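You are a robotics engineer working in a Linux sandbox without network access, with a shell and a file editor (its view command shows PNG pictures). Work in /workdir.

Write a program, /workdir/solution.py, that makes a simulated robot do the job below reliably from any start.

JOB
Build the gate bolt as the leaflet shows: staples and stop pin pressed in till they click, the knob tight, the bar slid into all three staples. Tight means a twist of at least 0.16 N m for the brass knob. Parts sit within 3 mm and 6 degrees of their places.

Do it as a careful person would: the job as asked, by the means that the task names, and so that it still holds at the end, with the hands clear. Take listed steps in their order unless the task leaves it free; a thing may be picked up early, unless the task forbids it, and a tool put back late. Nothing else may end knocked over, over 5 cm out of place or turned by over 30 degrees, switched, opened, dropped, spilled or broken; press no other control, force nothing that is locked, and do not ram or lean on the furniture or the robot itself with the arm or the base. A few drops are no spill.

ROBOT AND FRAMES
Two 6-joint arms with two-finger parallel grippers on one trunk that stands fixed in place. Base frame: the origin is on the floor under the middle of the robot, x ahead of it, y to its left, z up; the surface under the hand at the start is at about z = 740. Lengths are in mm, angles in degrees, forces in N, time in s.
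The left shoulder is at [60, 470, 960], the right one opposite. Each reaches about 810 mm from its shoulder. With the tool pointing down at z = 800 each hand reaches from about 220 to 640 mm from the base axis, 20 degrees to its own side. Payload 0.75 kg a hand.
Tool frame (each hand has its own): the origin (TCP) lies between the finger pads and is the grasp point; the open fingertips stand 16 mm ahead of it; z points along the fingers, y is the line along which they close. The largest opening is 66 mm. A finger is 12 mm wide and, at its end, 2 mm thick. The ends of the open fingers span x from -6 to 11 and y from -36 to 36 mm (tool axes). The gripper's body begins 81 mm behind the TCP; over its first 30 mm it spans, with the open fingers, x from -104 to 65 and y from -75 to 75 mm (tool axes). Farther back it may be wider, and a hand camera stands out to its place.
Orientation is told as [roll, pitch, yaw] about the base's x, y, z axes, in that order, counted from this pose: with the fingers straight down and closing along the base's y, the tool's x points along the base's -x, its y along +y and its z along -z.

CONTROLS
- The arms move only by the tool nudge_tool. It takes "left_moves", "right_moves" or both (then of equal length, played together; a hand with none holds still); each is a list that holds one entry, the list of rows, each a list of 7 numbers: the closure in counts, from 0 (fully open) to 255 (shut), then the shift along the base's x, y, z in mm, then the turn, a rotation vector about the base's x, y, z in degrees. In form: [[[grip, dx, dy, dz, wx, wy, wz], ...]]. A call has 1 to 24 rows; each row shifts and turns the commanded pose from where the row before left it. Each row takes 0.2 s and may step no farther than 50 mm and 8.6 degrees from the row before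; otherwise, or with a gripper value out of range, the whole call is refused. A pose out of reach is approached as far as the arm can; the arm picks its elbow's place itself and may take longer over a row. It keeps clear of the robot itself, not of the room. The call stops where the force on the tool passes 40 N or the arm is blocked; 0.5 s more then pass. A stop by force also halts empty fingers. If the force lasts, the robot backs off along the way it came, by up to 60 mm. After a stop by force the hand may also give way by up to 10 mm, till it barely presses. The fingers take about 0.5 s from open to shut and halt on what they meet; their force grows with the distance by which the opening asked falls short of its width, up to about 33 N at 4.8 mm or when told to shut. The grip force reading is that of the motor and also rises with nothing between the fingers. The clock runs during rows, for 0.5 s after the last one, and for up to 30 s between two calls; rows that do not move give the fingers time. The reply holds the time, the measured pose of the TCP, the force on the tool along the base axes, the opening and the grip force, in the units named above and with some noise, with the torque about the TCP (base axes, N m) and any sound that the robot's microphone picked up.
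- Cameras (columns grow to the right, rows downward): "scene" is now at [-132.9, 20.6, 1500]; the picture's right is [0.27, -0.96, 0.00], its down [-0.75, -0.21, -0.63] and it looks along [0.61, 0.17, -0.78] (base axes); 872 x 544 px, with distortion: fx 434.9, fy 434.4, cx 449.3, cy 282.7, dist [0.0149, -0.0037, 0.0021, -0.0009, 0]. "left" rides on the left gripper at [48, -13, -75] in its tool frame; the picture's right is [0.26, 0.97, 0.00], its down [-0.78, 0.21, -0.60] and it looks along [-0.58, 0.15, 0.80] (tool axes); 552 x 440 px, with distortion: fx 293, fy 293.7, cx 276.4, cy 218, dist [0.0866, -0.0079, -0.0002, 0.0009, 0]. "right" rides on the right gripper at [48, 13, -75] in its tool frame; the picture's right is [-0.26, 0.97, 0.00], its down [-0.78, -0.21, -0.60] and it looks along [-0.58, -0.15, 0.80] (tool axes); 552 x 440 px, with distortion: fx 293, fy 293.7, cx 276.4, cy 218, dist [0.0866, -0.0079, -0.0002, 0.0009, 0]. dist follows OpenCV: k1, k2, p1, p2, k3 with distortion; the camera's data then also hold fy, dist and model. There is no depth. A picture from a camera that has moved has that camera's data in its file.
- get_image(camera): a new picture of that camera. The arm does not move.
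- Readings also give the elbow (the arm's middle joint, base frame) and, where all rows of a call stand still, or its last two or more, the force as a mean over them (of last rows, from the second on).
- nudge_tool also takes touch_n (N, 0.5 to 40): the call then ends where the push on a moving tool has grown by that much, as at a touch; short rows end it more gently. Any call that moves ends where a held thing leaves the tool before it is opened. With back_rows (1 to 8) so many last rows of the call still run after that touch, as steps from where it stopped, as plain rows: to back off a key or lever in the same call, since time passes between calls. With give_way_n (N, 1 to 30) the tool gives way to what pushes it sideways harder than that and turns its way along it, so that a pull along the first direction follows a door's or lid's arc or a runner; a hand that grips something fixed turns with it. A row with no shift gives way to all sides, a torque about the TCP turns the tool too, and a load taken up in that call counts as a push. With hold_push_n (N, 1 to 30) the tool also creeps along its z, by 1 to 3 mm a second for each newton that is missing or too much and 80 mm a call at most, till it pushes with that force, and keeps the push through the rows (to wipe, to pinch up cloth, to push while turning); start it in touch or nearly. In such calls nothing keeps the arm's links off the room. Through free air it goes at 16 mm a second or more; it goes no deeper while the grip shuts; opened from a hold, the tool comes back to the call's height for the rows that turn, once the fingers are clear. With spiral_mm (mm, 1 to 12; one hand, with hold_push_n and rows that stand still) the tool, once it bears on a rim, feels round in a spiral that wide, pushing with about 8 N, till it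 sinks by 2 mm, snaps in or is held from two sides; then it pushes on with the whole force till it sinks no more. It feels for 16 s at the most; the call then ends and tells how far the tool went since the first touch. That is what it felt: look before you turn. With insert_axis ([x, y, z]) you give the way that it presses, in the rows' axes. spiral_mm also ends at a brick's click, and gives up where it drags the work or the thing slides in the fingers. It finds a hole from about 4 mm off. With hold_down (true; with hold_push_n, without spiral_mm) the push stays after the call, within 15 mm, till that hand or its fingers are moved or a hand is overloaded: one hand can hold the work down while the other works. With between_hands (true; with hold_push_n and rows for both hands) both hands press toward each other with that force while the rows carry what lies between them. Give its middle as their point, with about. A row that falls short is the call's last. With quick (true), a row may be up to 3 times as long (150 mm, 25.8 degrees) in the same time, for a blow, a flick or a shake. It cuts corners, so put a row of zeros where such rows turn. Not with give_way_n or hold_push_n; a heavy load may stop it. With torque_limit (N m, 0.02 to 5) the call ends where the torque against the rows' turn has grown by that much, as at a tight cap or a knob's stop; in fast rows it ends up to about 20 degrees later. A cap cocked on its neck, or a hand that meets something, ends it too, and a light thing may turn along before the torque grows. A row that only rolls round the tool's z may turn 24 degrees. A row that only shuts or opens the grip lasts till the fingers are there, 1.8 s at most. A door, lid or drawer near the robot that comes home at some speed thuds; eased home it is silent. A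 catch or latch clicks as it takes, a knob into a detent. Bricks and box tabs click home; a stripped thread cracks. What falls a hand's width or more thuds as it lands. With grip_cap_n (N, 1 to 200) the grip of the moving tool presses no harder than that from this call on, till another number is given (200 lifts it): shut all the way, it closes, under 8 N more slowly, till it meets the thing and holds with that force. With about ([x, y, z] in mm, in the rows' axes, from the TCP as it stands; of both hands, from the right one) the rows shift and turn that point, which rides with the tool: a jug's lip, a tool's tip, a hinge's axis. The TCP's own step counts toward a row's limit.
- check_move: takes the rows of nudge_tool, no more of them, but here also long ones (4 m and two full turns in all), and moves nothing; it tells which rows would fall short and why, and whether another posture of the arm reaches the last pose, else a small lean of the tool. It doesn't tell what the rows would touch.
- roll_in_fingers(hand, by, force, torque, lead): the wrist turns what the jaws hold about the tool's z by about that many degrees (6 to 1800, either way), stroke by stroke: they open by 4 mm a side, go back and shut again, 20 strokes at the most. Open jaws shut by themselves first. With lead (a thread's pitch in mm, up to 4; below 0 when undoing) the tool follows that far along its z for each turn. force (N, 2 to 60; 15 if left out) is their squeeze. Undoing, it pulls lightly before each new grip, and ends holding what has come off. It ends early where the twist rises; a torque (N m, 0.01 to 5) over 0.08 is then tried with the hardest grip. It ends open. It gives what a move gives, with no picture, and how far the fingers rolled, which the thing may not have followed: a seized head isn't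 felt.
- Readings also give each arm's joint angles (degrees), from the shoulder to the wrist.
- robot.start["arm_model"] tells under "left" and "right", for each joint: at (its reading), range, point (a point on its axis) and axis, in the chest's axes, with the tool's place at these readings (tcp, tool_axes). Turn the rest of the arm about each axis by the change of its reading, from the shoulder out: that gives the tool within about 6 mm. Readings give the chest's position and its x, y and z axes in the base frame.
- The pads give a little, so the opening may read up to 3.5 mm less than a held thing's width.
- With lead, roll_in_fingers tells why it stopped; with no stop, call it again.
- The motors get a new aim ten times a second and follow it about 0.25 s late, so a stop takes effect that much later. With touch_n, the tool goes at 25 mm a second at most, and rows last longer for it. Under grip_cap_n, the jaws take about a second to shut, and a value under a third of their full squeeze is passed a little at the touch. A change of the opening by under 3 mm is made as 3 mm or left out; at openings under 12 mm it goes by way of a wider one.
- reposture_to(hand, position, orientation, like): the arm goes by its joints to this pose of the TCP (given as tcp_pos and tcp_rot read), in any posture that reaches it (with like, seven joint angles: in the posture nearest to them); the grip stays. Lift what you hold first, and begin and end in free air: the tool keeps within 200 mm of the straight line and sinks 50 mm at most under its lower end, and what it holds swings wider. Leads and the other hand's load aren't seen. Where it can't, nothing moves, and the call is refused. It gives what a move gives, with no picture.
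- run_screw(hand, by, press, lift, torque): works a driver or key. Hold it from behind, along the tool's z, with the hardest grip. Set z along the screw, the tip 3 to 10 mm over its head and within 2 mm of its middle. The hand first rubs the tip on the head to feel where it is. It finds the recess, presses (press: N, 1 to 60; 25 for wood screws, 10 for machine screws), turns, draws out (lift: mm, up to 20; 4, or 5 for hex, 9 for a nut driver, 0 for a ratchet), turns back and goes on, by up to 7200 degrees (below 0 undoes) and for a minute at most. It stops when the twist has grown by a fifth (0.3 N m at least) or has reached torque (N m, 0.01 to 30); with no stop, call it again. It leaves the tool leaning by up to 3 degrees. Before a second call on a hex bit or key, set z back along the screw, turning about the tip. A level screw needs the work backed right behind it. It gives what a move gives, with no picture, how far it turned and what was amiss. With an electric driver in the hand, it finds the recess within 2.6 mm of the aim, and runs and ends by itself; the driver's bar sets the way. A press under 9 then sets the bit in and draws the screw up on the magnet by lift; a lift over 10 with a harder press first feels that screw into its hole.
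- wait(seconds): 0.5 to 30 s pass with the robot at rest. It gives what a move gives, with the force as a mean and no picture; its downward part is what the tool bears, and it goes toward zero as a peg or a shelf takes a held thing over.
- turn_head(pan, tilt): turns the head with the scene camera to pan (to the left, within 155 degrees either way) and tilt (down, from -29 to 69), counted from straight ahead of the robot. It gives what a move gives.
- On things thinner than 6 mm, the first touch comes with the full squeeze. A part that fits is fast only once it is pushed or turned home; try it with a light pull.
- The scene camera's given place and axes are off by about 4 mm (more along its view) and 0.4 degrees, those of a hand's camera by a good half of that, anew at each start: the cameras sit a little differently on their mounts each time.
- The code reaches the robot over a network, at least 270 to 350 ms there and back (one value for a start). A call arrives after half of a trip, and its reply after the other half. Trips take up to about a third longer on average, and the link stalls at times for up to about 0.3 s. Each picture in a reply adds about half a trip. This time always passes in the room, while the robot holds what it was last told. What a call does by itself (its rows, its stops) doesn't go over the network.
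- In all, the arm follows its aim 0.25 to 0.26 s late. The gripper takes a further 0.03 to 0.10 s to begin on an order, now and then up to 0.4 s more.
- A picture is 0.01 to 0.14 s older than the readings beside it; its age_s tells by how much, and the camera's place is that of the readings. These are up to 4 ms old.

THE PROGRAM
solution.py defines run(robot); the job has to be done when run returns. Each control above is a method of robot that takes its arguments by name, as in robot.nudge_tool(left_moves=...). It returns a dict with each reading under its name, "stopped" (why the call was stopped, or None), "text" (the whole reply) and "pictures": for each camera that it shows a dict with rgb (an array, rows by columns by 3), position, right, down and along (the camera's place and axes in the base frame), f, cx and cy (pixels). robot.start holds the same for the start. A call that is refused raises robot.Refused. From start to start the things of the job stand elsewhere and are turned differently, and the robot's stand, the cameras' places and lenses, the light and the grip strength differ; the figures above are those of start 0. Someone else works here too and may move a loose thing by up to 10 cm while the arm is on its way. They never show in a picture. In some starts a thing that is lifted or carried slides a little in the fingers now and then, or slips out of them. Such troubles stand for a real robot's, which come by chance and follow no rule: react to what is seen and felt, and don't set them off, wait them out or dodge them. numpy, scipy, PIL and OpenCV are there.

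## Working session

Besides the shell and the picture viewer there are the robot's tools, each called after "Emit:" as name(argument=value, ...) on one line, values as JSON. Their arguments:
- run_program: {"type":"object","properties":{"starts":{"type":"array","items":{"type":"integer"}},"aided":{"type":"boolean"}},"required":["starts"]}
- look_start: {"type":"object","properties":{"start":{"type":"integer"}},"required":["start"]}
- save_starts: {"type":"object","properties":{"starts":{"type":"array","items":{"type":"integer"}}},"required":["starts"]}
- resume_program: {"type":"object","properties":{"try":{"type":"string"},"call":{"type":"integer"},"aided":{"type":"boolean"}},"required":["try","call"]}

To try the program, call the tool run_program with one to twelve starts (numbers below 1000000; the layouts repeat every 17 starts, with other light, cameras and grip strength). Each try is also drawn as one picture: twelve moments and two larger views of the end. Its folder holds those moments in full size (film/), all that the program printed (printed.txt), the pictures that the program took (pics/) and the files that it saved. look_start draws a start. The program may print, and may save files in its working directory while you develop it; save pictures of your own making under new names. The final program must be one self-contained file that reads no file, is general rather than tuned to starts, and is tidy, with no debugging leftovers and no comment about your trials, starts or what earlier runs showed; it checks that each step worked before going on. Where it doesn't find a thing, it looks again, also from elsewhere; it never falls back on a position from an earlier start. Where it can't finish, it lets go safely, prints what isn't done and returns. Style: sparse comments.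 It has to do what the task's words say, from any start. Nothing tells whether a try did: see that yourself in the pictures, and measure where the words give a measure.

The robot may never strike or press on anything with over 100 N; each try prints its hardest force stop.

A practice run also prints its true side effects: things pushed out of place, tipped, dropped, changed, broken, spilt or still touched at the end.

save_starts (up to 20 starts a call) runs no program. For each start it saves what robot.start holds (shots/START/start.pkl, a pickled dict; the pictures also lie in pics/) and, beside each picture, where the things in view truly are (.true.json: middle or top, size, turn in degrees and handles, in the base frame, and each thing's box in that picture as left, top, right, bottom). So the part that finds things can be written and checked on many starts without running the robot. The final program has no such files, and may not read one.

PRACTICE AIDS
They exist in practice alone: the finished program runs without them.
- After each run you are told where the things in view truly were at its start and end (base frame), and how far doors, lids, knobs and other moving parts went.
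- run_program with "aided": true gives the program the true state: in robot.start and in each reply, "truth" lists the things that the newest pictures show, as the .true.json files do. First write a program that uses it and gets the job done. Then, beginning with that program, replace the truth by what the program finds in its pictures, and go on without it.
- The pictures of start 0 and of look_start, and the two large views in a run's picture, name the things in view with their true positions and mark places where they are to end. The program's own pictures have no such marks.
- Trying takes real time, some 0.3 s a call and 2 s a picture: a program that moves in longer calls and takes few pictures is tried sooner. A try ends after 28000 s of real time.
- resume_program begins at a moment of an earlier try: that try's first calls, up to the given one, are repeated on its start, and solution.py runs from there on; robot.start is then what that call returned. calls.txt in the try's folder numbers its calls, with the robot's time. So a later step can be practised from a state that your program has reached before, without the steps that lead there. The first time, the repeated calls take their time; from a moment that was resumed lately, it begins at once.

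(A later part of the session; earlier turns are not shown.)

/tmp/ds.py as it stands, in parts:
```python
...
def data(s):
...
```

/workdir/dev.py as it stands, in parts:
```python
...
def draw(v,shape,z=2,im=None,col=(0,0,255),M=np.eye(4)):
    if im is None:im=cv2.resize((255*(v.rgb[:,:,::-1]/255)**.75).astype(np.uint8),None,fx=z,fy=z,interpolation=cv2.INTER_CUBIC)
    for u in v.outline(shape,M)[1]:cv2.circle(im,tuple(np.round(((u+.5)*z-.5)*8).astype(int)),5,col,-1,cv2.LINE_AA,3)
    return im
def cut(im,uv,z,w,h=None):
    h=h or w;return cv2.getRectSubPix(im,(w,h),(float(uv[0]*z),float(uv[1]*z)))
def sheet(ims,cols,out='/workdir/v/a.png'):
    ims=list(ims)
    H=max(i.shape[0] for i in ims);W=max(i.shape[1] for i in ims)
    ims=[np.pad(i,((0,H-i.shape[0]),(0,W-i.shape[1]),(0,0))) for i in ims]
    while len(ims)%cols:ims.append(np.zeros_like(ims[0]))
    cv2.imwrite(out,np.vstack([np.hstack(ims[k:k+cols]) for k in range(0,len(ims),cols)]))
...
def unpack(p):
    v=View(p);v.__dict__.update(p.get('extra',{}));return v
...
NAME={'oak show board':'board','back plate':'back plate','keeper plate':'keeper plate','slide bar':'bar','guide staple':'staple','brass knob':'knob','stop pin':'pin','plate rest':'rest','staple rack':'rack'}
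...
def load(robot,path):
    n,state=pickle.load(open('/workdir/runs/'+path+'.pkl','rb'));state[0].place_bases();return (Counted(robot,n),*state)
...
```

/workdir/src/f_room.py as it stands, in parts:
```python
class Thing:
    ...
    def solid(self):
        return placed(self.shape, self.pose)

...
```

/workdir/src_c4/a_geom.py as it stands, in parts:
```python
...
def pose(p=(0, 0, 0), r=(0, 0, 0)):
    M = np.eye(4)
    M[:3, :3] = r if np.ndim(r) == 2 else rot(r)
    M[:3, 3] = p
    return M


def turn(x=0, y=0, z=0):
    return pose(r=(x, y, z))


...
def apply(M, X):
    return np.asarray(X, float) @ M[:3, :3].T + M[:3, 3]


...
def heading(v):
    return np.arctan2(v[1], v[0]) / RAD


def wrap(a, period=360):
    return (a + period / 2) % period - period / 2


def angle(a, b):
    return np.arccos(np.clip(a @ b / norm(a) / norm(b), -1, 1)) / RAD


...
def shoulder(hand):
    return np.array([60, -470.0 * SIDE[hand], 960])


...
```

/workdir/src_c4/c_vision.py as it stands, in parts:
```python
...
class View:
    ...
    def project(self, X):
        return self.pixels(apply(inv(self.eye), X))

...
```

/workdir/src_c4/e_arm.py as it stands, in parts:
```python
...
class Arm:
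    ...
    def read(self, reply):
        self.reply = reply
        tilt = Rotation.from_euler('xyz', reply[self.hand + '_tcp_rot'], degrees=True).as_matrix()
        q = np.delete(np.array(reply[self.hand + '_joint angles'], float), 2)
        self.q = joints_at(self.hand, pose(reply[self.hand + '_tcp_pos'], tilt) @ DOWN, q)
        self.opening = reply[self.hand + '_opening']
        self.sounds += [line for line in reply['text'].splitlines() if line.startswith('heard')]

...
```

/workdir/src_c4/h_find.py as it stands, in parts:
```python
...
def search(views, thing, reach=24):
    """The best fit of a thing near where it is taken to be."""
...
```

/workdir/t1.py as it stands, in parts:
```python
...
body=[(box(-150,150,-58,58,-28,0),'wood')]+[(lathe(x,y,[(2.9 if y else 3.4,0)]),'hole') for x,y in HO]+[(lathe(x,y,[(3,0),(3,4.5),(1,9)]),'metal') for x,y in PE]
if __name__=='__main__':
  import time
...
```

```bash
cd /workdir; cat dev.py; cat L; cat /tmp/ds.py; for r in 014 026 029 030 032; do echo "=== $r"; cat runs/${r}_start0/solution.py; done
```

```text
import sys,pickle,glob,time,json,os
for _f in sorted(glob.glob('/workdir/src/*.py')): exec(compile(open(_f).read(),_f,'exec'))
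np.set_printoptions(precision=2,suppress=True,linewidth=170)
def log(*a):
    with open('log.txt','a') as f: print(*a,file=f)
def draw(v,shape,z=2,im=None,col=(0,0,255),M=np.eye(4)):
    if im is None:im=cv2.resize((255*(v.rgb[:,:,::-1]/255)**.75).astype(np.uint8),None,fx=z,fy=z,interpolation=cv2.INTER_CUBIC)
    for u in v.outline(shape,M)[1]:cv2.circle(im,tuple(np.round(((u+.5)*z-.5)*8).astype(int)),5,col,-1,cv2.LINE_AA,3)
    return im
def cut(im,uv,z,w,h=None):
    h=h or w;return cv2.getRectSubPix(im,(w,h),(float(uv[0]*z),float(uv[1]*z)))
def sheet(ims,cols,out='/workdir/v/a.png'):
    ims=list(ims)
    H=max(i.shape[0] for i in ims);W=max(i.shape[1] for i in ims)
    ims=[np.pad(i,((0,H-i.shape[0]),(0,W-i.shape[1]),(0,0))) for i in ims]
    while len(ims)%cols:ims.append(np.zeros_like(ims[0]))
    cv2.imwrite(out,np.vstack([np.hstack(ims[k:k+cols]) for k in range(0,len(ims),cols)]))
def pack(v):
    return dict(rgb=v.rgb,position=v.told[:3,3],right=v.told[:3,0],down=v.told[:3,1],along=v.told[:3,2],f=v.K[0,0],fy=v.K[1,1],cx=v.K[0,2],cy=v.K[1,2],dist=v.dist,extra={k:getattr(v,k) for k in ('camera','state','eye','opening','tool','hidden') if hasattr(v,k)})
def unpack(p):
    v=View(p);v.__dict__.update(p.get('extra',{}));return v
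def roughmask(v):
    m=((v.maps['steel']>.6)&(v.maps['light']<np.percentile(v.maps['light'],2)+1.1)).astype(np.uint8);t=np.zeros_like(m)
    for poly in ([(0,110),(180,110),(180,170),(20,440),(0,440)],[(320,195),(335,162),(380,165),(552,260),(552,440),(380,440)]):
        p=np.array(poly)
        if v.camera=='right':p=p*[-1,1]+[552,0]
        cv2.fillPoly(t,[p],1)
    v.hidden=cv2.dilate(m&t,np.ones((7,7),np.uint8));return v
class Counted:
    def __init__(s,r,n=0):s.r=r;s.n=n;s.start=r.start;s.Refused=r.Refused
    def __getattr__(s,k):
        if k.startswith('__') or k in('r','truth','last'):raise AttributeError(k)
        f=getattr(s.r,k)
        def g(**a):
            s.n+=1;r=f(**a);s.last=r
            if isinstance(r,dict) and r.get('truth'):s.truth=r['truth']
            return r
        return g
    def __getstate__(s):return {'n':s.n}
    def __setstate__(s,d):s.__dict__.update(d)

KIND={'oak show board':BOARD,'back plate':BACK,'keeper plate':KEEPER,'slide bar':BAR,'guide staple':STAPLE,'brass knob':KNOB,'stop pin':PIN,'plate rest':REST,'staple rack':RACK}
NAME={'oak show board':'board','back plate':'back plate','keeper plate':'keeper plate','slide bar':'bar','guide staple':'staple','brass knob':'knob','stop pin':'pin','plate rest':'rest','staple rack':'rack'}
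def from_truth(t):
    n=t['name'];c=np.array(t['centre'],float);Z=turn(z=t['yaw'])
    if n=='leaflet':return None
    if n in('guide staple','brass knob','stop pin'):M=pose(c)@Z@turn(y=90)@shift(z={'g':-1.1,'b':-12.8,'s':-5}[n[0]])
    elif n=='oak show board':M=pose([c[0],c[1],768])@Z
    elif n=='slide bar':M=pose(c)@Z
    else:M=pose(c)@Z@shift(z=-t['size'][2]/2)
    return KINDS[NAME[n]].at(M)
def snap(a,name):
    v=a.look();pickle.dump(pack(v),open(f'view_{name}.pkl','wb'));return v
def show(a,tag=''):
    r=a.reply;h=a.hand
    log(tag,'tip',apply(a.tool,TIP),'F',np.array(r[h+'_wrist_force']),'M',np.array(r[h+'_moment']),'o',a.opening,'g',r[h+'_grasp_force'],'t',r['t'],'stop',r['stopped'])
def save(name,robot,*state):pickle.dump((robot.n,state),open(f'ck_{name}.pkl','wb'));log('ck',name,robot.n)
def tru(robot,name):
    return [(t['centre'],t['yaw'],t['tilt'],t['foot_top_z']) for t in robot.truth if name in t['name']]
def film(a,name,shapes=()):
    v=snap(a,name);im=draw(v,[],2)
    for s in shapes:im=draw(v,s,2,im)
    cv2.imwrite(f'f_{name}.png',im);return v

def best(a,cands):
    return max(cands,key=lambda c:min(a.ease(c[0]),25)-c[1])[0]
def sound(a):
    t=[l for l in a.reply['text'].split('\n') if not l.startswith(('left','right','chest','head','t:'))]
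    if t:log('   TEXT',t)
def load(robot,path):
    n,state=pickle.load(open('/workdir/runs/'+path+'.pkl','rb'));state[0].place_bases();return (Counted(robot,n),*state)
def resume_arm(robot,h,cal):
    a=Arm(robot,h,cal);a.grip=int(np.clip(255*(1-a.opening/65.9),0,255)) if robot.start[h+'_grasp_force']<10 else 255;return a

# ---- tracing
import traceback
_fit=fit;TR={'n':0,'depth':0,'fits':[],'job':None}
def fit(views,shape,guess,spread,reaches=NEAR,start=None):
    f=_fit(views,shape,guess,spread,reaches,start);TR['fits'].append((views,shape,guess,f));TR['fits']=TR['fits'][-200:];return f
def brief(x):
    if isinstance(x,Arm):return x.hand
    if isinstance(x,Thing):return x.name+str(np.round(x.centre).astype(int))
    if isinstance(x,Grip):return f'grip(z{np.round(x.pose[:3,2],2)},o{x.opening:.0f},w{x.weight:.2f})'
    if isinstance(x,np.ndarray) and x.shape==(4,4):return f'@{np.round(x[:3,3],1)}'
    if isinstance(x,np.ndarray):return str(np.round(x,1)) if x.size<8 else '[..]'
    if isinstance(x,list) and len(x)>4:return ''
    if isinstance(x,(tuple,list)):return '('+','.join(map(brief,x[:4]))+')'
    if isinstance(x,(float,np.floating)):return f'{x:.2f}'
    if isinstance(x,(int,str,bool,np.bool_)) or x is None:return str(x)
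    return type(x).__name__
def traced(cls,name,pics=False,after=None):
    if not hasattr(cls,name):return
    f=getattr(cls,name)
    def g(self,*a,**k):
        n0=self.robot.n;ind='  '*TR['depth'];t0=time.process_time()
        if pics:TR['fits']=[]
        if name in HEAD:log(f'{ind}{n0} > {name}',*map(brief,a))
        TR['depth']+=1;r=None
        try:
            r=f(self,*a,**k);return r
        except Trouble as e:
            r='!! '+str(e);raise
        finally:
            TR['depth']-=1;dt=time.process_time()-t0
            if self.robot.n>n0 or name not in('park','open_to'):log(f'{ind}{n0}-{self.robot.n} {name}',*([] if name in HEAD else map(brief,a)),'=>',brief(r),after(self,a,k) if after else '',f'cpu{dt:.1f}' if dt>1.5 else '')
            if pics and TR['fits']:
                by={}
                for x in TR['fits']:
                    key=(len(x[1]),id(x[0][0].rgb))
                    if key not in by or x[3].score>=by[key][3].score:by[key]=x
                ims={}
                for vs,sh,gs,ft in by.values():
                    log(f'{ind}    fit[{len(sh)}]x{len(TR["fits"])} s={ft.score:.2f} n={ft.count} d=',np.r_[ft.pose[:3,3]-gs[:3,3],rotvec(ft.pose[:3,:3]@gs[:3,:3].T)].round(1))
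                    for v in vs:ims[id(v.rgb)]=draw(v,sh,1.5,ims.get(id(v.rgb)),M=ft.pose)
                for j,im in enumerate(ims.values()):cv2.imwrite(f'f{self.robot.n:04d}_{name}{j}.jpg',im)
                pickle.dump([([pack(v) for v in vs],sh,gs,ft.pose) for vs,sh,gs,ft in by.values()],open(f'v{self.robot.n:04d}_{name}.pkl','wb'))
    setattr(cls,name,g)
HEAD=('pick','move','fetch','insert','press','put_down','locate_','mount_plate','mount_snap','mount_bar','mount_knob','pull','calibrate','slide','recover','bring_board')
for _n in HEAD+('plan_mount','plan_move','plan_pull','park'):traced(Job,_n)
for _n in('locate','confirm','sight','see_seated','see_bar','sight_mark','find_board'):traced(Job,_n,True)
def _miss(a,ar,k):
    pt=k.get('point',next((x for x in ar[1:] if isinstance(x,np.ndarray)),TIP));return f"miss {a.miss(ar[0],pt).round(1)} F{a.reply[a.hand+'_wrist_force']}"
traced(Arm,'settle',after=_miss);traced(Arm,'lower',after=_miss);traced(Arm,'travel',after=lambda a,ar,k:f'q{a.q.round(0)} t{a.reply["t"]}')
traced(Arm,'shove');traced(Arm,'open_to',after=lambda a,ar,k:f'o={a.opening}')
_read=Arm.read
def _r(a,reply):
    n=len(a.sounds);_read(a,reply)
    if a.sounds[n:] or reply.get('stopped'):log('      ***',a.robot.n,a.sounds[n:],reply.get('stopped'))
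Arm.read=_r
def keep(job,name):
    pickle.dump(job,open(f'ck_{name}.pkl','wb'));log('=== ck',name,job.robot.n)
def restore(robot,path):
    job=pickle.load(open('/workdir/runs/'+path+'.pkl','rb'));job.robot.__init__(robot,job.robot.n)
    for t in job.things+[a.part for a in(job.left,job.right) if a.part]:
        if t.name in KINDS and t.name!='board':t.__dict__.update(KINDS[t.name].at(t.pose).__dict__)
    return job
def truth(job,*names):
    job.robot.get_image(camera='scene')
    log('TRUTH',[(t['name'],t['centre'],t['yaw'],t['tilt'],t['foot_top_z']) for t in job.robot.truth if any(n in t['name'] for n in names)])
def one(job,name):return min((t for t in job.things if t.name==name),key=lambda t:-t.centre[1])
_send=Arm.send
def _s(a,aims,*ar,**k):
    r=_send(a,aims,*ar,**k)
    if TR.get('verbose') or abs(a.aim-a.q).max()>4:log('       send',a.robot.n,len(aims),'aim',a.aim.round(1),'q',a.q.round(1),'raw',a.reply[a.hand+'_joint angles'],[l for l in a.reply['text'].split('\n') if not l.startswith(('left_','right_','chest','head','t:'))])
    return r
Arm.send=_s
def resync(a):
    q=a.q.copy();r=a.reply;h=a.hand
    a.read(a.robot.reposture_to(hand=h,position=r[h+'_tcp_pos'],orientation=r[h+'_tcp_rot'],like=r[h+'_joint angles']));a.aim=q;a.bias=a.aim-a.q;log('resync',a.bias)
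def retry(job,f,n=3):
    for k in range(n):
        try:return f()
        except Trouble as e:
            log('TROUBLE',e)
            if k==n-1:raise
            for a in(job.left,job.right):
                if a.part:
                    if a.opening>3:raise
                    job.things.append(a.part);a.part=None
                if a.tip[2]<830:a.open_to(40);a.rise(40)
#!/bin/bash
# L run [grep -v pattern]
cat /workdir/runs/$1*/log.txt | grep -Ev "park .* None|${2:-zzzz}" | sed 's/(board[^)]*) //; s/=> None//; s/  */ /2g' | cut -c1-${W:-170}
import sys;sys.path.insert(0,'/workdir')
from dev import *
def data(s):
    things,out=pickle.load(open(glob.glob(f'/workdir/runs/03[345]_start{s}/data.pkl')[0],'rb'))
    T=[]
    for o in out[::-1]:
        for t in o[3]:
            u=from_truth(t)
            if u and not any(w.name==u.name and (u.name!='staple' or norm(w.centre-u.centre)<15) for w in T):u.tilt=t['tilt'];T.append(u)
    return things,out,T
=== 014
import sys;sys.path.insert(0,'/workdir')
from dev import *
def best(a,cands):
    return max(cands,key=lambda c:min(ease(a.solve(c[0])),25)-c[1])[0]
def run(robot):
    n,cal,aims,truth=pickle.load(open('/workdir/runs/011_start0/ck0.pkl','rb'));robot=Counted(robot,n)
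    a=Arm(robot,'left',cal);things=[t for t in map(from_truth,truth) if t];T={t.name:t for t in things}
    B=cal.mark(0);a.grip=170
    def see_board(B):
        v=a.look();f=max((fit([v],BOARD,B,[30,30,.5,.2,.2,15],WIDE,nudged(B,np.r_[np.random.normal(size=2)*8*(j>0),0,0,0,np.random.normal()*5*(j>0)])) for j in range(8)),key=lambda f:f.score)
        log('board',f.score,f.pose[:3,3],heading(f.pose[:,0]),tru(robot,'board'));return f.pose
    for peg,to in(((53,-19),(490,95)),((-73,-19),(500,215))):
        p=apply(B,[*peg,2.5]);rad=p-shoulder('left');rad[2]=0;rad/=norm(rad);tan=np.cross(EZ,rad)
        G=best(a,[(grasp(p,rot(-tan*t)@-EZ,tan*s),t/2) for s in(1,-1) for t in(0,10,20,30)]);log(G[:3,2],a.solve(G))
        a.travel(shift(z=40)@G,things);a.settle(shift(z=12)@G,1.5);a.settle(G,.8);show(a,'at');log(a.miss(G))
        a.shut(255);show(a,'shut');snap(a,'peg')
        G1=shift(*(np.array(to)-p[:2]))@G
        a.follow(a.line(G1,5));show(a,'pulled');log(a.miss(G1))
        a.shut(170);show(a,'open');a.follow(a.line(shift(z=90)@a.tool))
        r=(p-B[:3,3])[:2];d=np.array(to)-p[:2];log('r',r,'d',d);B0=B
        B=see_board(shift(*d*.8)@B);log('moved',B[:2,3]-B0[:2,3],heading(B[:,0])-heading(B0[:,0]))
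    T['oak show board'].pose=B;save('dragged',robot,cal,things)
    # keeper
    K=T['keeper plate'];top=lambda M:best(a,[(M@grasp([0,0,1],rot(ax*t)@-EZ,ax*s),abs(t)/2) for ax in (EY,) for s in(1,-1) for t in(0,10,-10,20,-20)])
    a.grip=0;a.travel(shift(z=70)@top(K.pose),things);v=a.look()
    f=max((fit([v],KEEPER,K.pose@turn(z=d),[8,8,1,1,1,10]) for d in(0,90)),key=lambda f:f.score);K.pose=f.pose;log('keeper',f.score,K.pose[:3,3],tru(robot,'keeper'))
    cands=[]
    for ax in(EX,EY):
        for s in(1,-1):
            for t in(0,8,-8,15,-15):
                for fl in(0,180):
                    g=grasp([0,0,1],rot(ax*t)@-EZ,ax*s);goal=B@shift(102)@turn(z=fl)
                    cands.append((min(ease(a.solve(K.pose@g)),ease(a.solve(goal@g)),25)-abs(t)/2+min(clearance(spread(K.pose@g,finger_points(66)),[T['plate rest']]),3)*3,g,goal))
    e,g,goal=max(cands,key=lambda c:c[0]);log(e,g)
    G=K.pose@g;a.travel(shift(z=40)@G,things);a.settle(shift(z=12)@G,1.5);a.settle(G,.8);show(a,'at');log(a.miss(G))
    H=inv(a.tool)@K.pose;a.shut(255);show(a,'shut');a.follow(a.line(shift(z=50)@a.tool));show(a,'lifted')
    v=film(a,'k1',[placed(KEEPER,a.tool@H)]);f=fit([v],KEEPER,a.tool@H,[3,3,3,5,5,5]);log('inhand',f.score,untwist(inv(a.tool@H)@f.pose));H=inv(a.tool)@f.pose
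    a.travel(shift(z=30)@goal@inv(H),[t for t in things if t is not K]);a.settle(shift(z=22)@goal@inv(H),1.5)
    v=film(a,'k2',[placed(KEEPER,a.tool@H),placed(BOARD,B)]);f=fit([v.without(placed(KEEPER,a.tool@H))],BOARD,B,[3,3,1,.3,.3,1]);log('board',f.score,untwist(inv(B)@f.pose));goal=f.pose@inv(B)@goal;B=f.pose
    f=fit([v],KEEPER,a.tool@H,[1,1,1,2,2,2]);log('inhand',f.score,untwist(inv(a.tool@H)@f.pose));H=inv(a.tool)@f.pose
    a.settle(shift(z=11)@goal@inv(H),.6);log('hover',untwist(inv(goal)@a.tool@H))
    for z in(8,5,2,0,-1):a.follow(a.line(shift(z=z)@goal@inv(H),3));log(z,untwist(inv(goal)@a.tool@H));show(a)
    film(a,'k3',[placed(KEEPER,goal),placed(BOARD,B)])
    a.shut(10);a.follow(a.line(shift(z=70)@a.tool));film(a,'k4',[placed(KEEPER,goal),placed(BOARD,B)]);log(tru(robot,'keeper'),tru(robot,'board'))
    K.pose=goal;T['oak show board'].pose=B;save('keeper',robot,cal,things)
=== 026
import sys;sys.path.insert(0,'/workdir')
from dev import *
def run(robot):
    job=restore(robot,'025_start0/ck_over');a=job.left;bar=a.part
    at=lambda x,z=11.6:shift(x,0,z)
    def rep(tag):
        log(tag,untwist(inv(job.board.pose)@a.tool@a.hold));show(a);truth(job,'bar','board')
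    nose=apply(a.hold,(90,0,0))
    a.settle(job.over(at(-163),3),0.8,1.0,nose);a.settle(job.over(at(-163),0),0.7,0.6,nose,4);rep('start')
    for x0 in range(-163,-75,15):
        a.glide(job.over(at(x0),0),job.over(at(x0+15),0),8);rep(x0+15)
    film(a,'s1',[placed(BAR,a.tool@a.hold),placed(job.board.shape,job.board.pose)])
    job.release(a);a.rise(40)
    v=job.view_of(a,apply(job.board.pose,(-70,0,10)));pickle.dump(pack(v),open('view_s2.pkl','wb'))
    cv2.imwrite('f_s2.png',draw(v,bar.shape,M=bar.pose));rep2=truth(job,'bar','board');keep(job,'slid1')
    G=max((bar.pose@g.pose for g in bar_grips(-90) if abs(g.pose[0,2])<.01),key=a.ease)
    a.open_to(32);a.travel(shift(z=38)@G,job.things);film(a,'s3',[placed(BAR,bar.pose)])
    a.settle(shift(z=10)@G,1.5,3);a.settle(G,1,.7,tries=4);a.hold=inv(G)@bar.pose;a.open_to(0);a.part=bar;job.things.remove(bar);rep('tail')
    x=(inv(job.board.pose)@bar.pose)[0,3]
    xs=np.linspace(x,20,7)
    for x0,x1 in zip(xs,xs[1:]):
        a.glide(job.over(at(x0,11.3),0),job.over(at(x1,11.3),0),8);rep(x1)
    a.settle(job.over(at(20,11.2),0),.7,1.5,tries=3);rep('end')
    job.release(a);a.rise(40)
    v=job.view_of(a,apply(job.board.pose,(20,0,10)));pickle.dump(pack(v),open('view_s4.pkl','wb'))
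    cv2.imwrite('f_s4.png',draw(v,bar.shape,M=bar.pose));truth(job,'bar','board');keep(job,'slid2')
=== 029
import sys;sys.path.insert(0,'/workdir')
from dev import *
def run(robot):
    job=restore(robot,'026_start0/ck_slid1');a=job.left;bar=one(job,'bar')
    f0=Arm.follow
    def f(s,path):
        f0(s,path)
        if s.grip==255:
            job.robot.get_image(camera='scene')
            log('   ',s.robot.n,apply(inv(job.board.pose),s.tip).round(1),rotvec(inv(job.board.pose)@s.tool@DOWN).round(1),'b',s.bias.round(2),s.reply['left_wrist_force'],[(t['foot_top_z'][1],t['tilt']) for t in job.robot.truth if 'guide' in t['name'] or 'bar' in t['name']])
    Arm.follow=f
    job.slide_home(bar);truth(job,'bar','board')
=== 030
import sys;sys.path.insert(0,'/workdir')
from dev import *
def run(robot):
    job=restore(robot,'027_start0/ck_over');a=job.left;k=a.part;seat=job.seat
    point=apply(a.hold,(0,0,-7))
    a.settle(job.over(seat,10),.7,1.5,point);truth(job,'knob')
    h=a.lower(job.over(seat,0),point);log('height',h,untwist(inv(job.board.pose@seat)@a.tool@a.hold));truth(job,'knob','bar');film(a,'k1',[placed(KNOB,a.tool@a.hold)])
    keep(job,'low')
    job.release(a);truth(job,'knob');a.rise(25,15);truth(job,'knob')
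    v=job.view_of(a,apply(job.board.pose@seat,(0,0,15)));pickle.dump(pack(v),open('view_k2.pkl','wb'))
    f=fit([v],KNOB,job.board.pose@seat@shift(z=4),[1,1,3,5,5,.1]);log(f.score,untwist(inv(job.board.pose@seat)@f.pose));cv2.imwrite('f_k2.png',draw(v,KNOB,M=f.pose));k.pose=f.pose
    keep(job,'stand')
=== 032
import sys;sys.path.insert(0,'/workdir')
from dev import *
def run(robot):
    job=restore(robot,'031_start0/ck_around');a=job.left;seat=job.board.pose@job.seat
    E6=np.eye(6)[5];O=np.zeros(3)
    def kn():
        job.robot.get_image(camera='scene');return [(t['centre'],t['yaw'],t['foot_top_z'][1]) for t in job.robot.truth if 'knob' in t['name'] or 'board' in t['name']]
    h=5.5
    for i in range(8):
        a.open_to(44)
        G0=pose(apply(seat,(0,0,h+17.5+16.2)),DOWN[:3,:3]);G=G0@turn(z=a.solve(G0)[5]-155)
        q=a.q.copy();q[5]=155;a.follow(a.sweep(q));a.settle(G,.7,1.2,O,4)
        a.open_to(0);log('shut',a.opening,a.miss(G,O));hit=False
        for j in range(4):
            st=a.send([a.aim-E6*77],torque_limit=0.12)
            log('  turn',a.robot.n,a.q[5].round(1),'aim',a.aim[5].round(1),'Mz',a.reply['left_moment'][2],'o',a.opening,a.miss(G,O)[:3].round(1),st)
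            if st:hit=True;break
        log(kn());h-=.85
        if hit:
            keep(job,f'hit{i}')
            if i>=4:break
    for j in range(12):
        st=a.send([a.aim-E6*2],still=3)
        log('  step',a.robot.n,a.q[5].round(1),'aim',a.aim[5].round(1),'Mz',a.reply['left_moment'][2],'o',a.opening,st,kn())
```

View /workdir/start0/pics/000_scene.png

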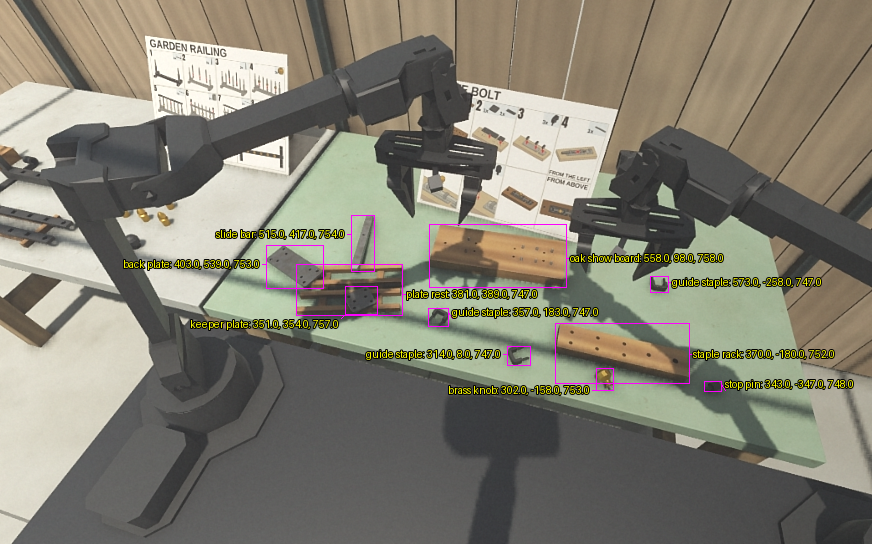

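```bash
cd /workdir; ls data runs/033* | head -80; cat runs/035_start*/solution.py | head -50; cat /tmp/t.py
```

```text
data:
scene_17.pkl
scene_18.pkl
scene_19.pkl
scene_20.pkl
scene_21.pkl
scene_22.pkl
scene_23.pkl
scene_24.pkl
scene_25.pkl
scene_26.pkl
scene_27.pkl
scene_28.pkl
scene_29.pkl
scene_30.pkl
scene_31.pkl
scene_32.pkl
scene_33.pkl

runs/033_start16:
calls.txt
ck_cal.pkl
data.pkl
f0006_sight_mark0.jpg
f0010_sight_mark0.jpg
f0013_sight_mark0.jpg
f0016_sight_mark0.jpg
f0019_sight_mark0.jpg
f0022_sight_mark0.jpg
f0025_sight_mark0.jpg
f0028_sight_mark0.jpg
f0030_sight_mark0.jpg
f0034_sight_mark0.jpg
f0036_sight_mark0.jpg
f0040_sight_mark0.jpg
f0043_sight_mark0.jpg
f0045_sight_mark0.jpg
f0047_sight_mark0.jpg
f0050_sight_mark0.jpg
film
film.png
log.txt
pics
printed.txt
solution.py
v0006_sight_mark.pkl
v0010_sight_mark.pkl
v0013_sight_mark.pkl
v0016_sight_mark.pkl
v0019_sight_mark.pkl
v0022_sight_mark.pkl
v0025_sight_mark.pkl
v0028_sight_mark.pkl
v0030_sight_mark.pkl
v0034_sight_mark.pkl
v0036_sight_mark.pkl
v0040_sight_mark.pkl
v0043_sight_mark.pkl
v0045_sight_mark.pkl
v0047_sight_mark.pkl
v0050_sight_mark.pkl

runs/033_start9:
calls.txt
ck_cal.pkl
data.pkl
f0006_sight_mark0.jpg
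f0009_sight_mark0.jpg
f0012_sight_mark0.jpg
f0015_sight_mark0.jpg
f0017_sight_mark0.jpg
f0020_sight_mark0.jpg
f0024_sight_mark0.jpg
f0027_sight_mark0.jpg
f0030_sight_mark0.jpg
f0032_sight_mark0.jpg
f0035_sight_mark0.jpg
f0037_sight_mark0.jpg
f0039_sight_mark0.jpg
f0041_sight_mark0.jpg
import sys;sys.path.insert(0,'/workdir')
from dev import *
def run(robot):
    job=Job(Counted(robot));out=[];T={}
    def note():
        for t in job.robot.truth:
            T[(t['name'],round(t['centre'][0]/8),round(t['centre'][1]/8))]=t
    def look(tag,p,d=(190,230,290,360),unlike=()):
        v=job.view_of(job.nearer_arm(p),p,d,unlike);out.append((tag,p,pack(v),job.robot.truth));return v
    try:
        free=job.survey();log('cal',job.cal.x[:42].round(1));keep(job,'cal');out.append(('scene',None,pack(free),job.robot.truth))
        for t in job.things[2:]:
            log(t.name,t.centre.round(1),round(heading(t.pose[:,0])),[(u['centre'],u['yaw'],u['tilt']) for u in job.robot.truth if NAME.get(u['name'])==t.name])
        for t in job.things[2:]:
            if t.name in LEANING:v=look(t.name,t.centre);look(t.name,t.centre,unlike=[v])
            if t.name=='knob':look(t.name,t.centre)
        for g in specks(free,MIDDLE,HALF)[:6]:look('speck',next(iter(g.values()))[1].centre)
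        r=job.named('rack')[0]
        for y in(-70,70):look('scan',np.r_[r.centre[:2]+[70,y],TABLE],(280,330))
    except Trouble as e:log('TROUBLE',e);print(e)
    pickle.dump((job.things,out),open('data.pkl','wb'))
import sys;sys.path.insert(0,'/workdir')
from dev import *
def run(robot):
    job=Job(Counted(robot));out=[];T={}
    def note():
        for t in job.robot.truth:
            T[(t['name'],round(t['centre'][0]/8),round(t['centre'][1]/8))]=t
    def look(tag,p,d=(190,230,290,360),unlike=()):
        v=job.view_of(job.nearer_arm(p),p,d,unlike);out.append((tag,p,pack(v),job.robot.truth));return v
    try:
        free=job.survey();log('cal',job.cal.x[:42].round(1));keep(job,'cal');out.append(('scene',None,pack(free),job.robot.truth))
        for t in job.things[2:]:
            log(t.name,t.centre.round(1),round(heading(t.pose[:,0])),[(u['centre'],u['yaw'],u['tilt']) for u in job.robot.truth if NAME.get(u['name'])==t.name])
        for t in job.things[2:]:
            if t.name in LEANING:v=look(t.name,t.centre);look(t.name,t.centre,unlike=[v])
            if t.name=='knob':look(t.name,t.centre)
        for g in specks(free,MIDDLE,HALF)[:6]:look('speck',next(iter(g.values()))[1].centre)
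        r=job.named('rack')[0]
        for y in(-70,70):look('scan',np.r_[r.centre[:2]+[70,y],TABLE],(280,330))
    except Trouble as e:log('TROUBLE',e);print(e)
    pickle.dump((job.things,out),open('data.pkl','wb'))
import sys;sys.path.insert(0,'/workdir')
from dev import *
def run(robot):
    job=Job(Counted(robot));out=[];T={}
    def note():
        for t in job.robot.truth:
            T[(t['name'],round(t['centre'][0]/8),round(t['centre'][1]/8))]=t
    def look(tag,p,d=(190,230,290,360),unlike=()):
exec(open('/tmp/ds.py').read())
from multiprocessing import Pool
def f(s):
    things,out,T=data(s);L=[]
    for i,(tag,p,pv,tr) in enumerate(out):
        if tag not in('speck','knob'):continue
        v=unpack(pv)
        for t in things:
            if t.name in('board','rack') :v=v.without(t.solid,1)
        t=min(T,key=lambda t:norm(t.centre-p));d=norm(t.centre-p);line=f"{s:2d}.{i:2d} {t.name[:6] if d<25 else '--':6s} d{d:3.0f} r{norm(v.eye[:3,3]-p):.0f}"
        for n in('staple','pin') if tag=='speck' else('knob',):
            K=KINDS[n];th=K.at(pose((*p[:2],TABLE))@K.lying);m=matches(v,K,[*p[:2],TABLE],(24,24),1,.5)
            ft=search([v],th);e=norm(K.at(ft.pose).centre-t.centre);ea=angle(ft.pose[:3,2],t.pose[:3,2])
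            line+=f" | {n[:2]} m{m[0][0] if m else 0:.2f} s{ft.score:.2f} n{ft.count:3d}"+(f" e{e:.0f} a{min(ea,180-ea):.0f}" if n==t.name and d<25 else '')
        L.append(line)
    return L
with Pool(2) as P:L=sum(P.map(f,[s for s in range(17) if s!=6]),[])
print('\n'.join(sorted(L,key=lambda l:l[6:12])))
```

```bash
cd /workdir; cat > /tmp/maps.py <<'E'
exec(open('/tmp/ds.py').read())
HEADS={0:-86,1:93,2:-104,3:-87,4:-95,5:-93,6:81,7:-87,8:155,9:-101,10:-90,11:-174,12:79,13:-89,14:-95,15:-91,16:107}
def world(s):
    f=glob.glob(f'/workdir/shots/{s}/pics/*.true.json');T={}
    for p in f:
        j=json.load(open(p));j=j if isinstance(j,list) else j.get('things',j)
        for t in j:T[(t['name'],tuple(t['centre']))]=t
    return list(T.values())
def plan_img(things,k=0.5,extra=None,title=''):
    im=np.full((int(640*k),int(1300*k),3),255,np.uint8)
    px=lambda X:np.round(np.c_[(750-X[:,1])*k,(840-X[:,0])*k]).astype(np.int32)
    for h in SIDE:
        for r in(565,650):cv2.circle(im,tuple(px(shoulder(h)[None])[0]),int(r*k),(200,200,255) if h=='left' else (200,255,200),1)
    for t in things:
        if t.name=='robot':continue
        col={'board':(60,150,220),'rack':(60,120,160),'rest':(100,170,200),'knob':(0,200,255),'pin':(0,0,255),'leaflet':(200,200,200)}.get(t.name,(60,60,60))
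        for X,m in t.solid:
            if m=='hole':continue
            cv2.fillPoly(im,[cv2.convexHull(px(X))],col if m!='metal' or t.name!='board' else (0,0,0))
        if t.name=='board':cv2.arrowedLine(im,tuple(px(apply(t.pose,[[-125,0,0]]))[0]),tuple(px(apply(t.pose,[[140,0,0]]))[0]),(0,0,0),1)
    for t in extra or []:
        cv2.polylines(im,[cv2.convexHull(px(t.solid[0][0]))],True,(255,0,0),1)
    cv2.putText(im,title,(5,20),0,.6,(0,0,0),2);cv2.rectangle(im,(0,0),im.shape[1::-1],(0,0,0))
    return im
def things_of(s):
    out=[]
    try:
        th,_,T=data(s);out=[ROBOT,th[1]]+T
    except Exception as e:
        out=[ROBOT]+[u for u in map(from_truth,world(s)) if u]
    for t in out:
        if t.name=='board' and abs(wrap(heading(t.pose[:,0])-HEADS[s]))>90:t.pose=t.pose@turn(z=180)
    return out
if __name__=='__main__':
    W={s:things_of(s) for s in range(17)}
    pickle.dump(W,open('/tmp/worlds.pkl','wb'))
    sheet([plan_img(W[s],0.42,title=f'{s} n={len(W[s])}') for s in range(17)],3)
E
python3 /tmp/maps.py
```

```text
(no output)
```

View /workdir/v/a.png

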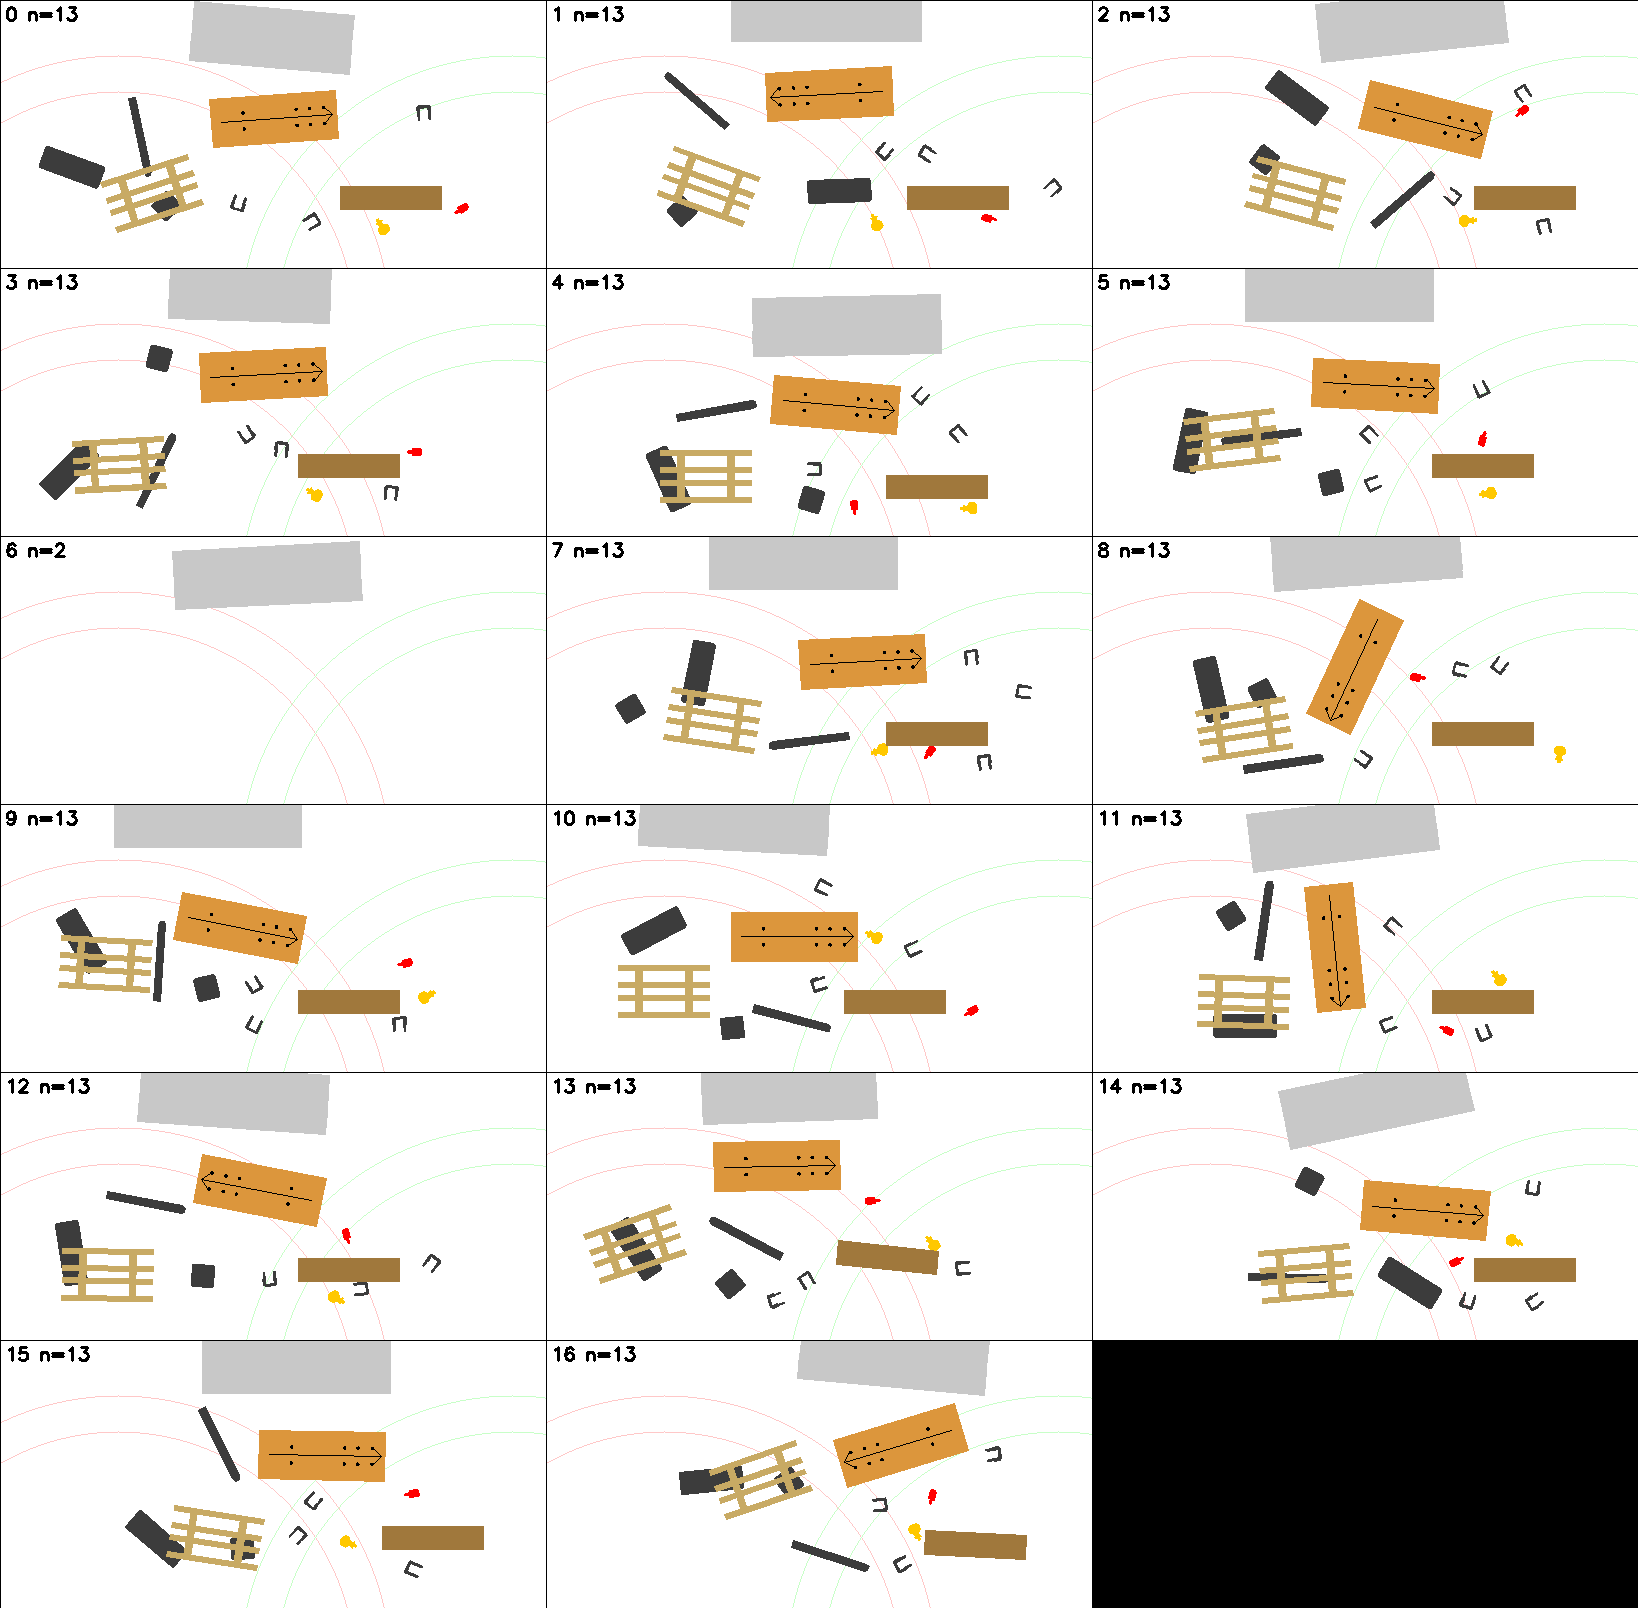

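```bash
cd /workdir; cat > /tmp/t.py <<'E'
exec(open('/tmp/ds.py').read())
from multiprocessing import Pool
def f(s):
    things,out,T=data(s);L=[];ims=[]
    for name in LEANING:
        vs=[unpack(o[2]) for o in out if o[0]==name]
        th=[t for t in things if t.name==name][0];t=[t for t in T if t.name==name][0]
        tr=[u for o in out if o[0]==name for u in o[3] if NAME.get(u['name'])==name][-1]
        t0=time.time();ft=search(vs,th);c=th.at(ft.pose).centre
        R=ft.pose[:3,:3]
        L.append(f"{name[:6]:6s} {s:2d} s{ft.score:.2f} n{ft.count:3d} d{(c-tr['centre']).round(0)} yaw{wrap(heading(R[:,0])-tr['yaw']):5.0f} tilt{angle(R[:,2],EZ):4.0f}/{tr['tilt']} pitch{np.arcsin(R[2,0])/RAD:4.0f} roll{np.arcsin(R[2,1])/RAD:4.0f} t{time.time()-t0:.1f}")
        if name=='bar' and s in(5,14,9,3,11,0):
            for v in vs:ims.append(cut(draw(v,th.shape,1.5,M=ft.pose),v.project(np.array(tr['centre'],float)),1.5,520,400))
    return L,ims
with Pool(2) as P:R=P.map(f,[s for s in range(17) if s!=6])
print('\n'.join(sorted(sum([r[0] for r in R],[]))));sheet(sum([r[1] for r in R],[]),4)
E
python3 /tmp/t.py
```

```text
back p  0 s0.45 n523 d[-41. -41.  11.] yaw   -4 tilt   8/0 pitch  -6 roll  -5 t0.2
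back p  1 s0.79 n521 d[-0.  1.  1.] yaw -180 tilt   0/0 pitch   0 roll  -0 t0.2
back p  2 s0.86 n576 d[-3. -1.  1.] yaw   -1 tilt   0/0 pitch  -0 roll   0 t0.2
back p  3 s0.77 n540 d[-5.  0. -1.] yaw   -0 tilt   9/9 pitch  -7 roll   6 t0.2
back p  4 s0.92 n514 d[-8.  3. -0.] yaw    1 tilt   0/0 pitch   0 roll  -0 t0.2
back p  5 s0.76 n511 d[-2.  3.  1.] yaw -180 tilt   0/0 pitch  -0 roll   0 t0.2
back p  7 s0.70 n537 d[ 1. -2.  0.] yaw   -0 tilt   7/7 pitch   7 roll  -0 t0.1
back p  8 s0.73 n529 d[-1.  1. -0.] yaw   -0 tilt   6/7 pitch   6 roll  -1 t0.1
back p  9 s0.79 n525 d[-2.  2.  1.] yaw    0 tilt   0/0 pitch   0 roll   0 t0.1
back p 10 s0.85 n571 d[-1.  3.  1.] yaw    0 tilt   0/0 pitch   0 roll   0 t0.3
back p 11 s0.76 n553 d[ 2. -3.  0.] yaw   -1 tilt   1/0 pitch   0 roll  -1 t0.2
back p 12 s0.79 n560 d[ 8. -2.  1.] yaw  179 tilt   0/0 pitch   0 roll   0 t0.2
back p 13 s0.77 n497 d[1. 1. 1.] yaw  179 tilt   0/0 pitch  -0 roll  -0 t0.2
back p 14 s0.76 n518 d[6. 2. 0.] yaw  180 tilt   1/0 pitch  -0 roll   1 t0.2
back p 15 s0.93 n510 d[-0.  4. -1.] yaw    0 tilt   7/7 pitch  -6 roll  -4 t0.1
back p 16 s0.77 n597 d[-4.  0.  0.] yaw    0 tilt  10/10 pitch -10 roll  -3 t0.1
bar     0 s0.94 n449 d[-1.  1. -1.] yaw    1 tilt   5/5 pitch   5 roll  -1 t0.2
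bar     1 s0.99 n428 d[-1.  2. -1.] yaw   -0 tilt   1/0 pitch   0 roll   1 t0.2
bar     2 s0.98 n421 d[-4. -1. -0.] yaw   -0 tilt   2/0 pitch   0 roll   2 t0.2
bar     3 s0.85 n376 d[-6. -0. -1.] yaw   -0 tilt   2/0 pitch   0 roll  -2 t0.2
bar     4 s0.99 n347 d[-6.  5. -0.] yaw    1 tilt   1/0 pitch   0 roll   1 t0.2
bar     5 s0.48 n378 d[-1.  1. -8.] yaw    2 tilt   2/41 pitch   1 roll   1 t0.2
bar     7 s0.99 n360 d[-1. -0.  1.] yaw    0 tilt   0/0 pitch   0 roll  -0 t0.1
bar     8 s0.95 n415 d[-1.  0.  0.] yaw    0 tilt   1/0 pitch   0 roll   1 t0.1
bar     9 s0.69 n329 d[-18.   0.  -3.] yaw -180 tilt  39/90 pitch  -0 roll  39 t0.1
bar    10 s0.97 n431 d[ 2.  2. -1.] yaw    0 tilt   1/0 pitch   0 roll   1 t0.2
bar    11 s0.93 n452 d[ 3. -5.  0.] yaw   -1 tilt   2/0 pitch   0 roll   2 t0.2
bar    12 s0.97 n372 d[ 6. -4. -1.] yaw   -0 tilt   1/0 pitch   0 roll  -1 t0.3
bar    13 s0.98 n356 d[ 0.  1. -0.] yaw   -0 tilt   1/0 pitch  -0 roll   1 t0.2
bar    14 s0.69 n456 d[ 6.  3. -1.] yaw    0 tilt  17/22 pitch   3 roll -17 t0.2
bar    15 s0.99 n373 d[1. 5. 0.] yaw    1 tilt   0/0 pitch   0 roll   0 t0.2
bar    16 s0.99 n360 d[-4. -0.  1.] yaw    0 tilt   2/0 pitch  -0 roll  -2 t0.1
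keeper  0 s0.74 n368 d[-0.  1.  1.] yaw    0 tilt   0/0 pitch   0 roll  -0 t0.1
keeper  1 s0.43 n367 d[0. 2. 3.] yaw   88 tilt  15/16 pitch -12 roll  -8 t0.1
keeper  2 s0.82 n363 d[-3.  0.  0.] yaw   -0 tilt   0/0 pitch   0 roll   0 t0.1
keeper  3 s0.44 n346 d[-4. -1.  3.] yaw  -91 tilt   5/0 pitch   1 roll  -5 t0.1
keeper  4 s0.94 n337 d[-3.  3.  0.] yaw    1 tilt   1/0 pitch   1 roll  -1 t0.1
keeper  5 s0.85 n342 d[-0.  2.  1.] yaw -179 tilt   1/0 pitch  -0 roll  -0 t0.1
keeper  7 s0.79 n342 d[ 3. -1.  1.] yaw   -0 tilt   1/0 pitch   1 roll  -0 t0.1
keeper  8 s0.45 n355 d[-1.  1. -0.] yaw  -86 tilt  14/16 pitch -10 roll  10 t0.1
keeper  9 s0.73 n344 d[-2.  1.  0.] yaw  180 tilt   1/0 pitch   1 roll  -0 t0.1
keeper 10 s0.77 n348 d[1. 2. 1.] yaw -179 tilt   0/0 pitch   0 roll  -0 t0.1
keeper 11 s0.79 n335 d[ 2. -5.  1.] yaw   -0 tilt   1/0 pitch   1 roll  -0 t0.1
keeper 12 s0.75 n331 d[ 5. -3.  0.] yaw   -1 tilt   1/0 pitch  -1 roll   0 t0.1
keeper 13 s0.76 n337 d[-0.  1.  0.] yaw -180 tilt   0/0 pitch   0 roll  -0 t0.1
keeper 14 s0.89 n346 d[ 6.  2. -1.] yaw -180 tilt   1/0 pitch   0 roll   0 t0.1
keeper 15 s0.88 n352 d[1. 3. 0.] yaw -180 tilt   0/0 pitch   0 roll  -0 t0.1
keeper 16 s0.77 n362 d[-4.  1.  1.] yaw  180 tilt   1/0 pitch  -0 roll  -1 t0.1
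```

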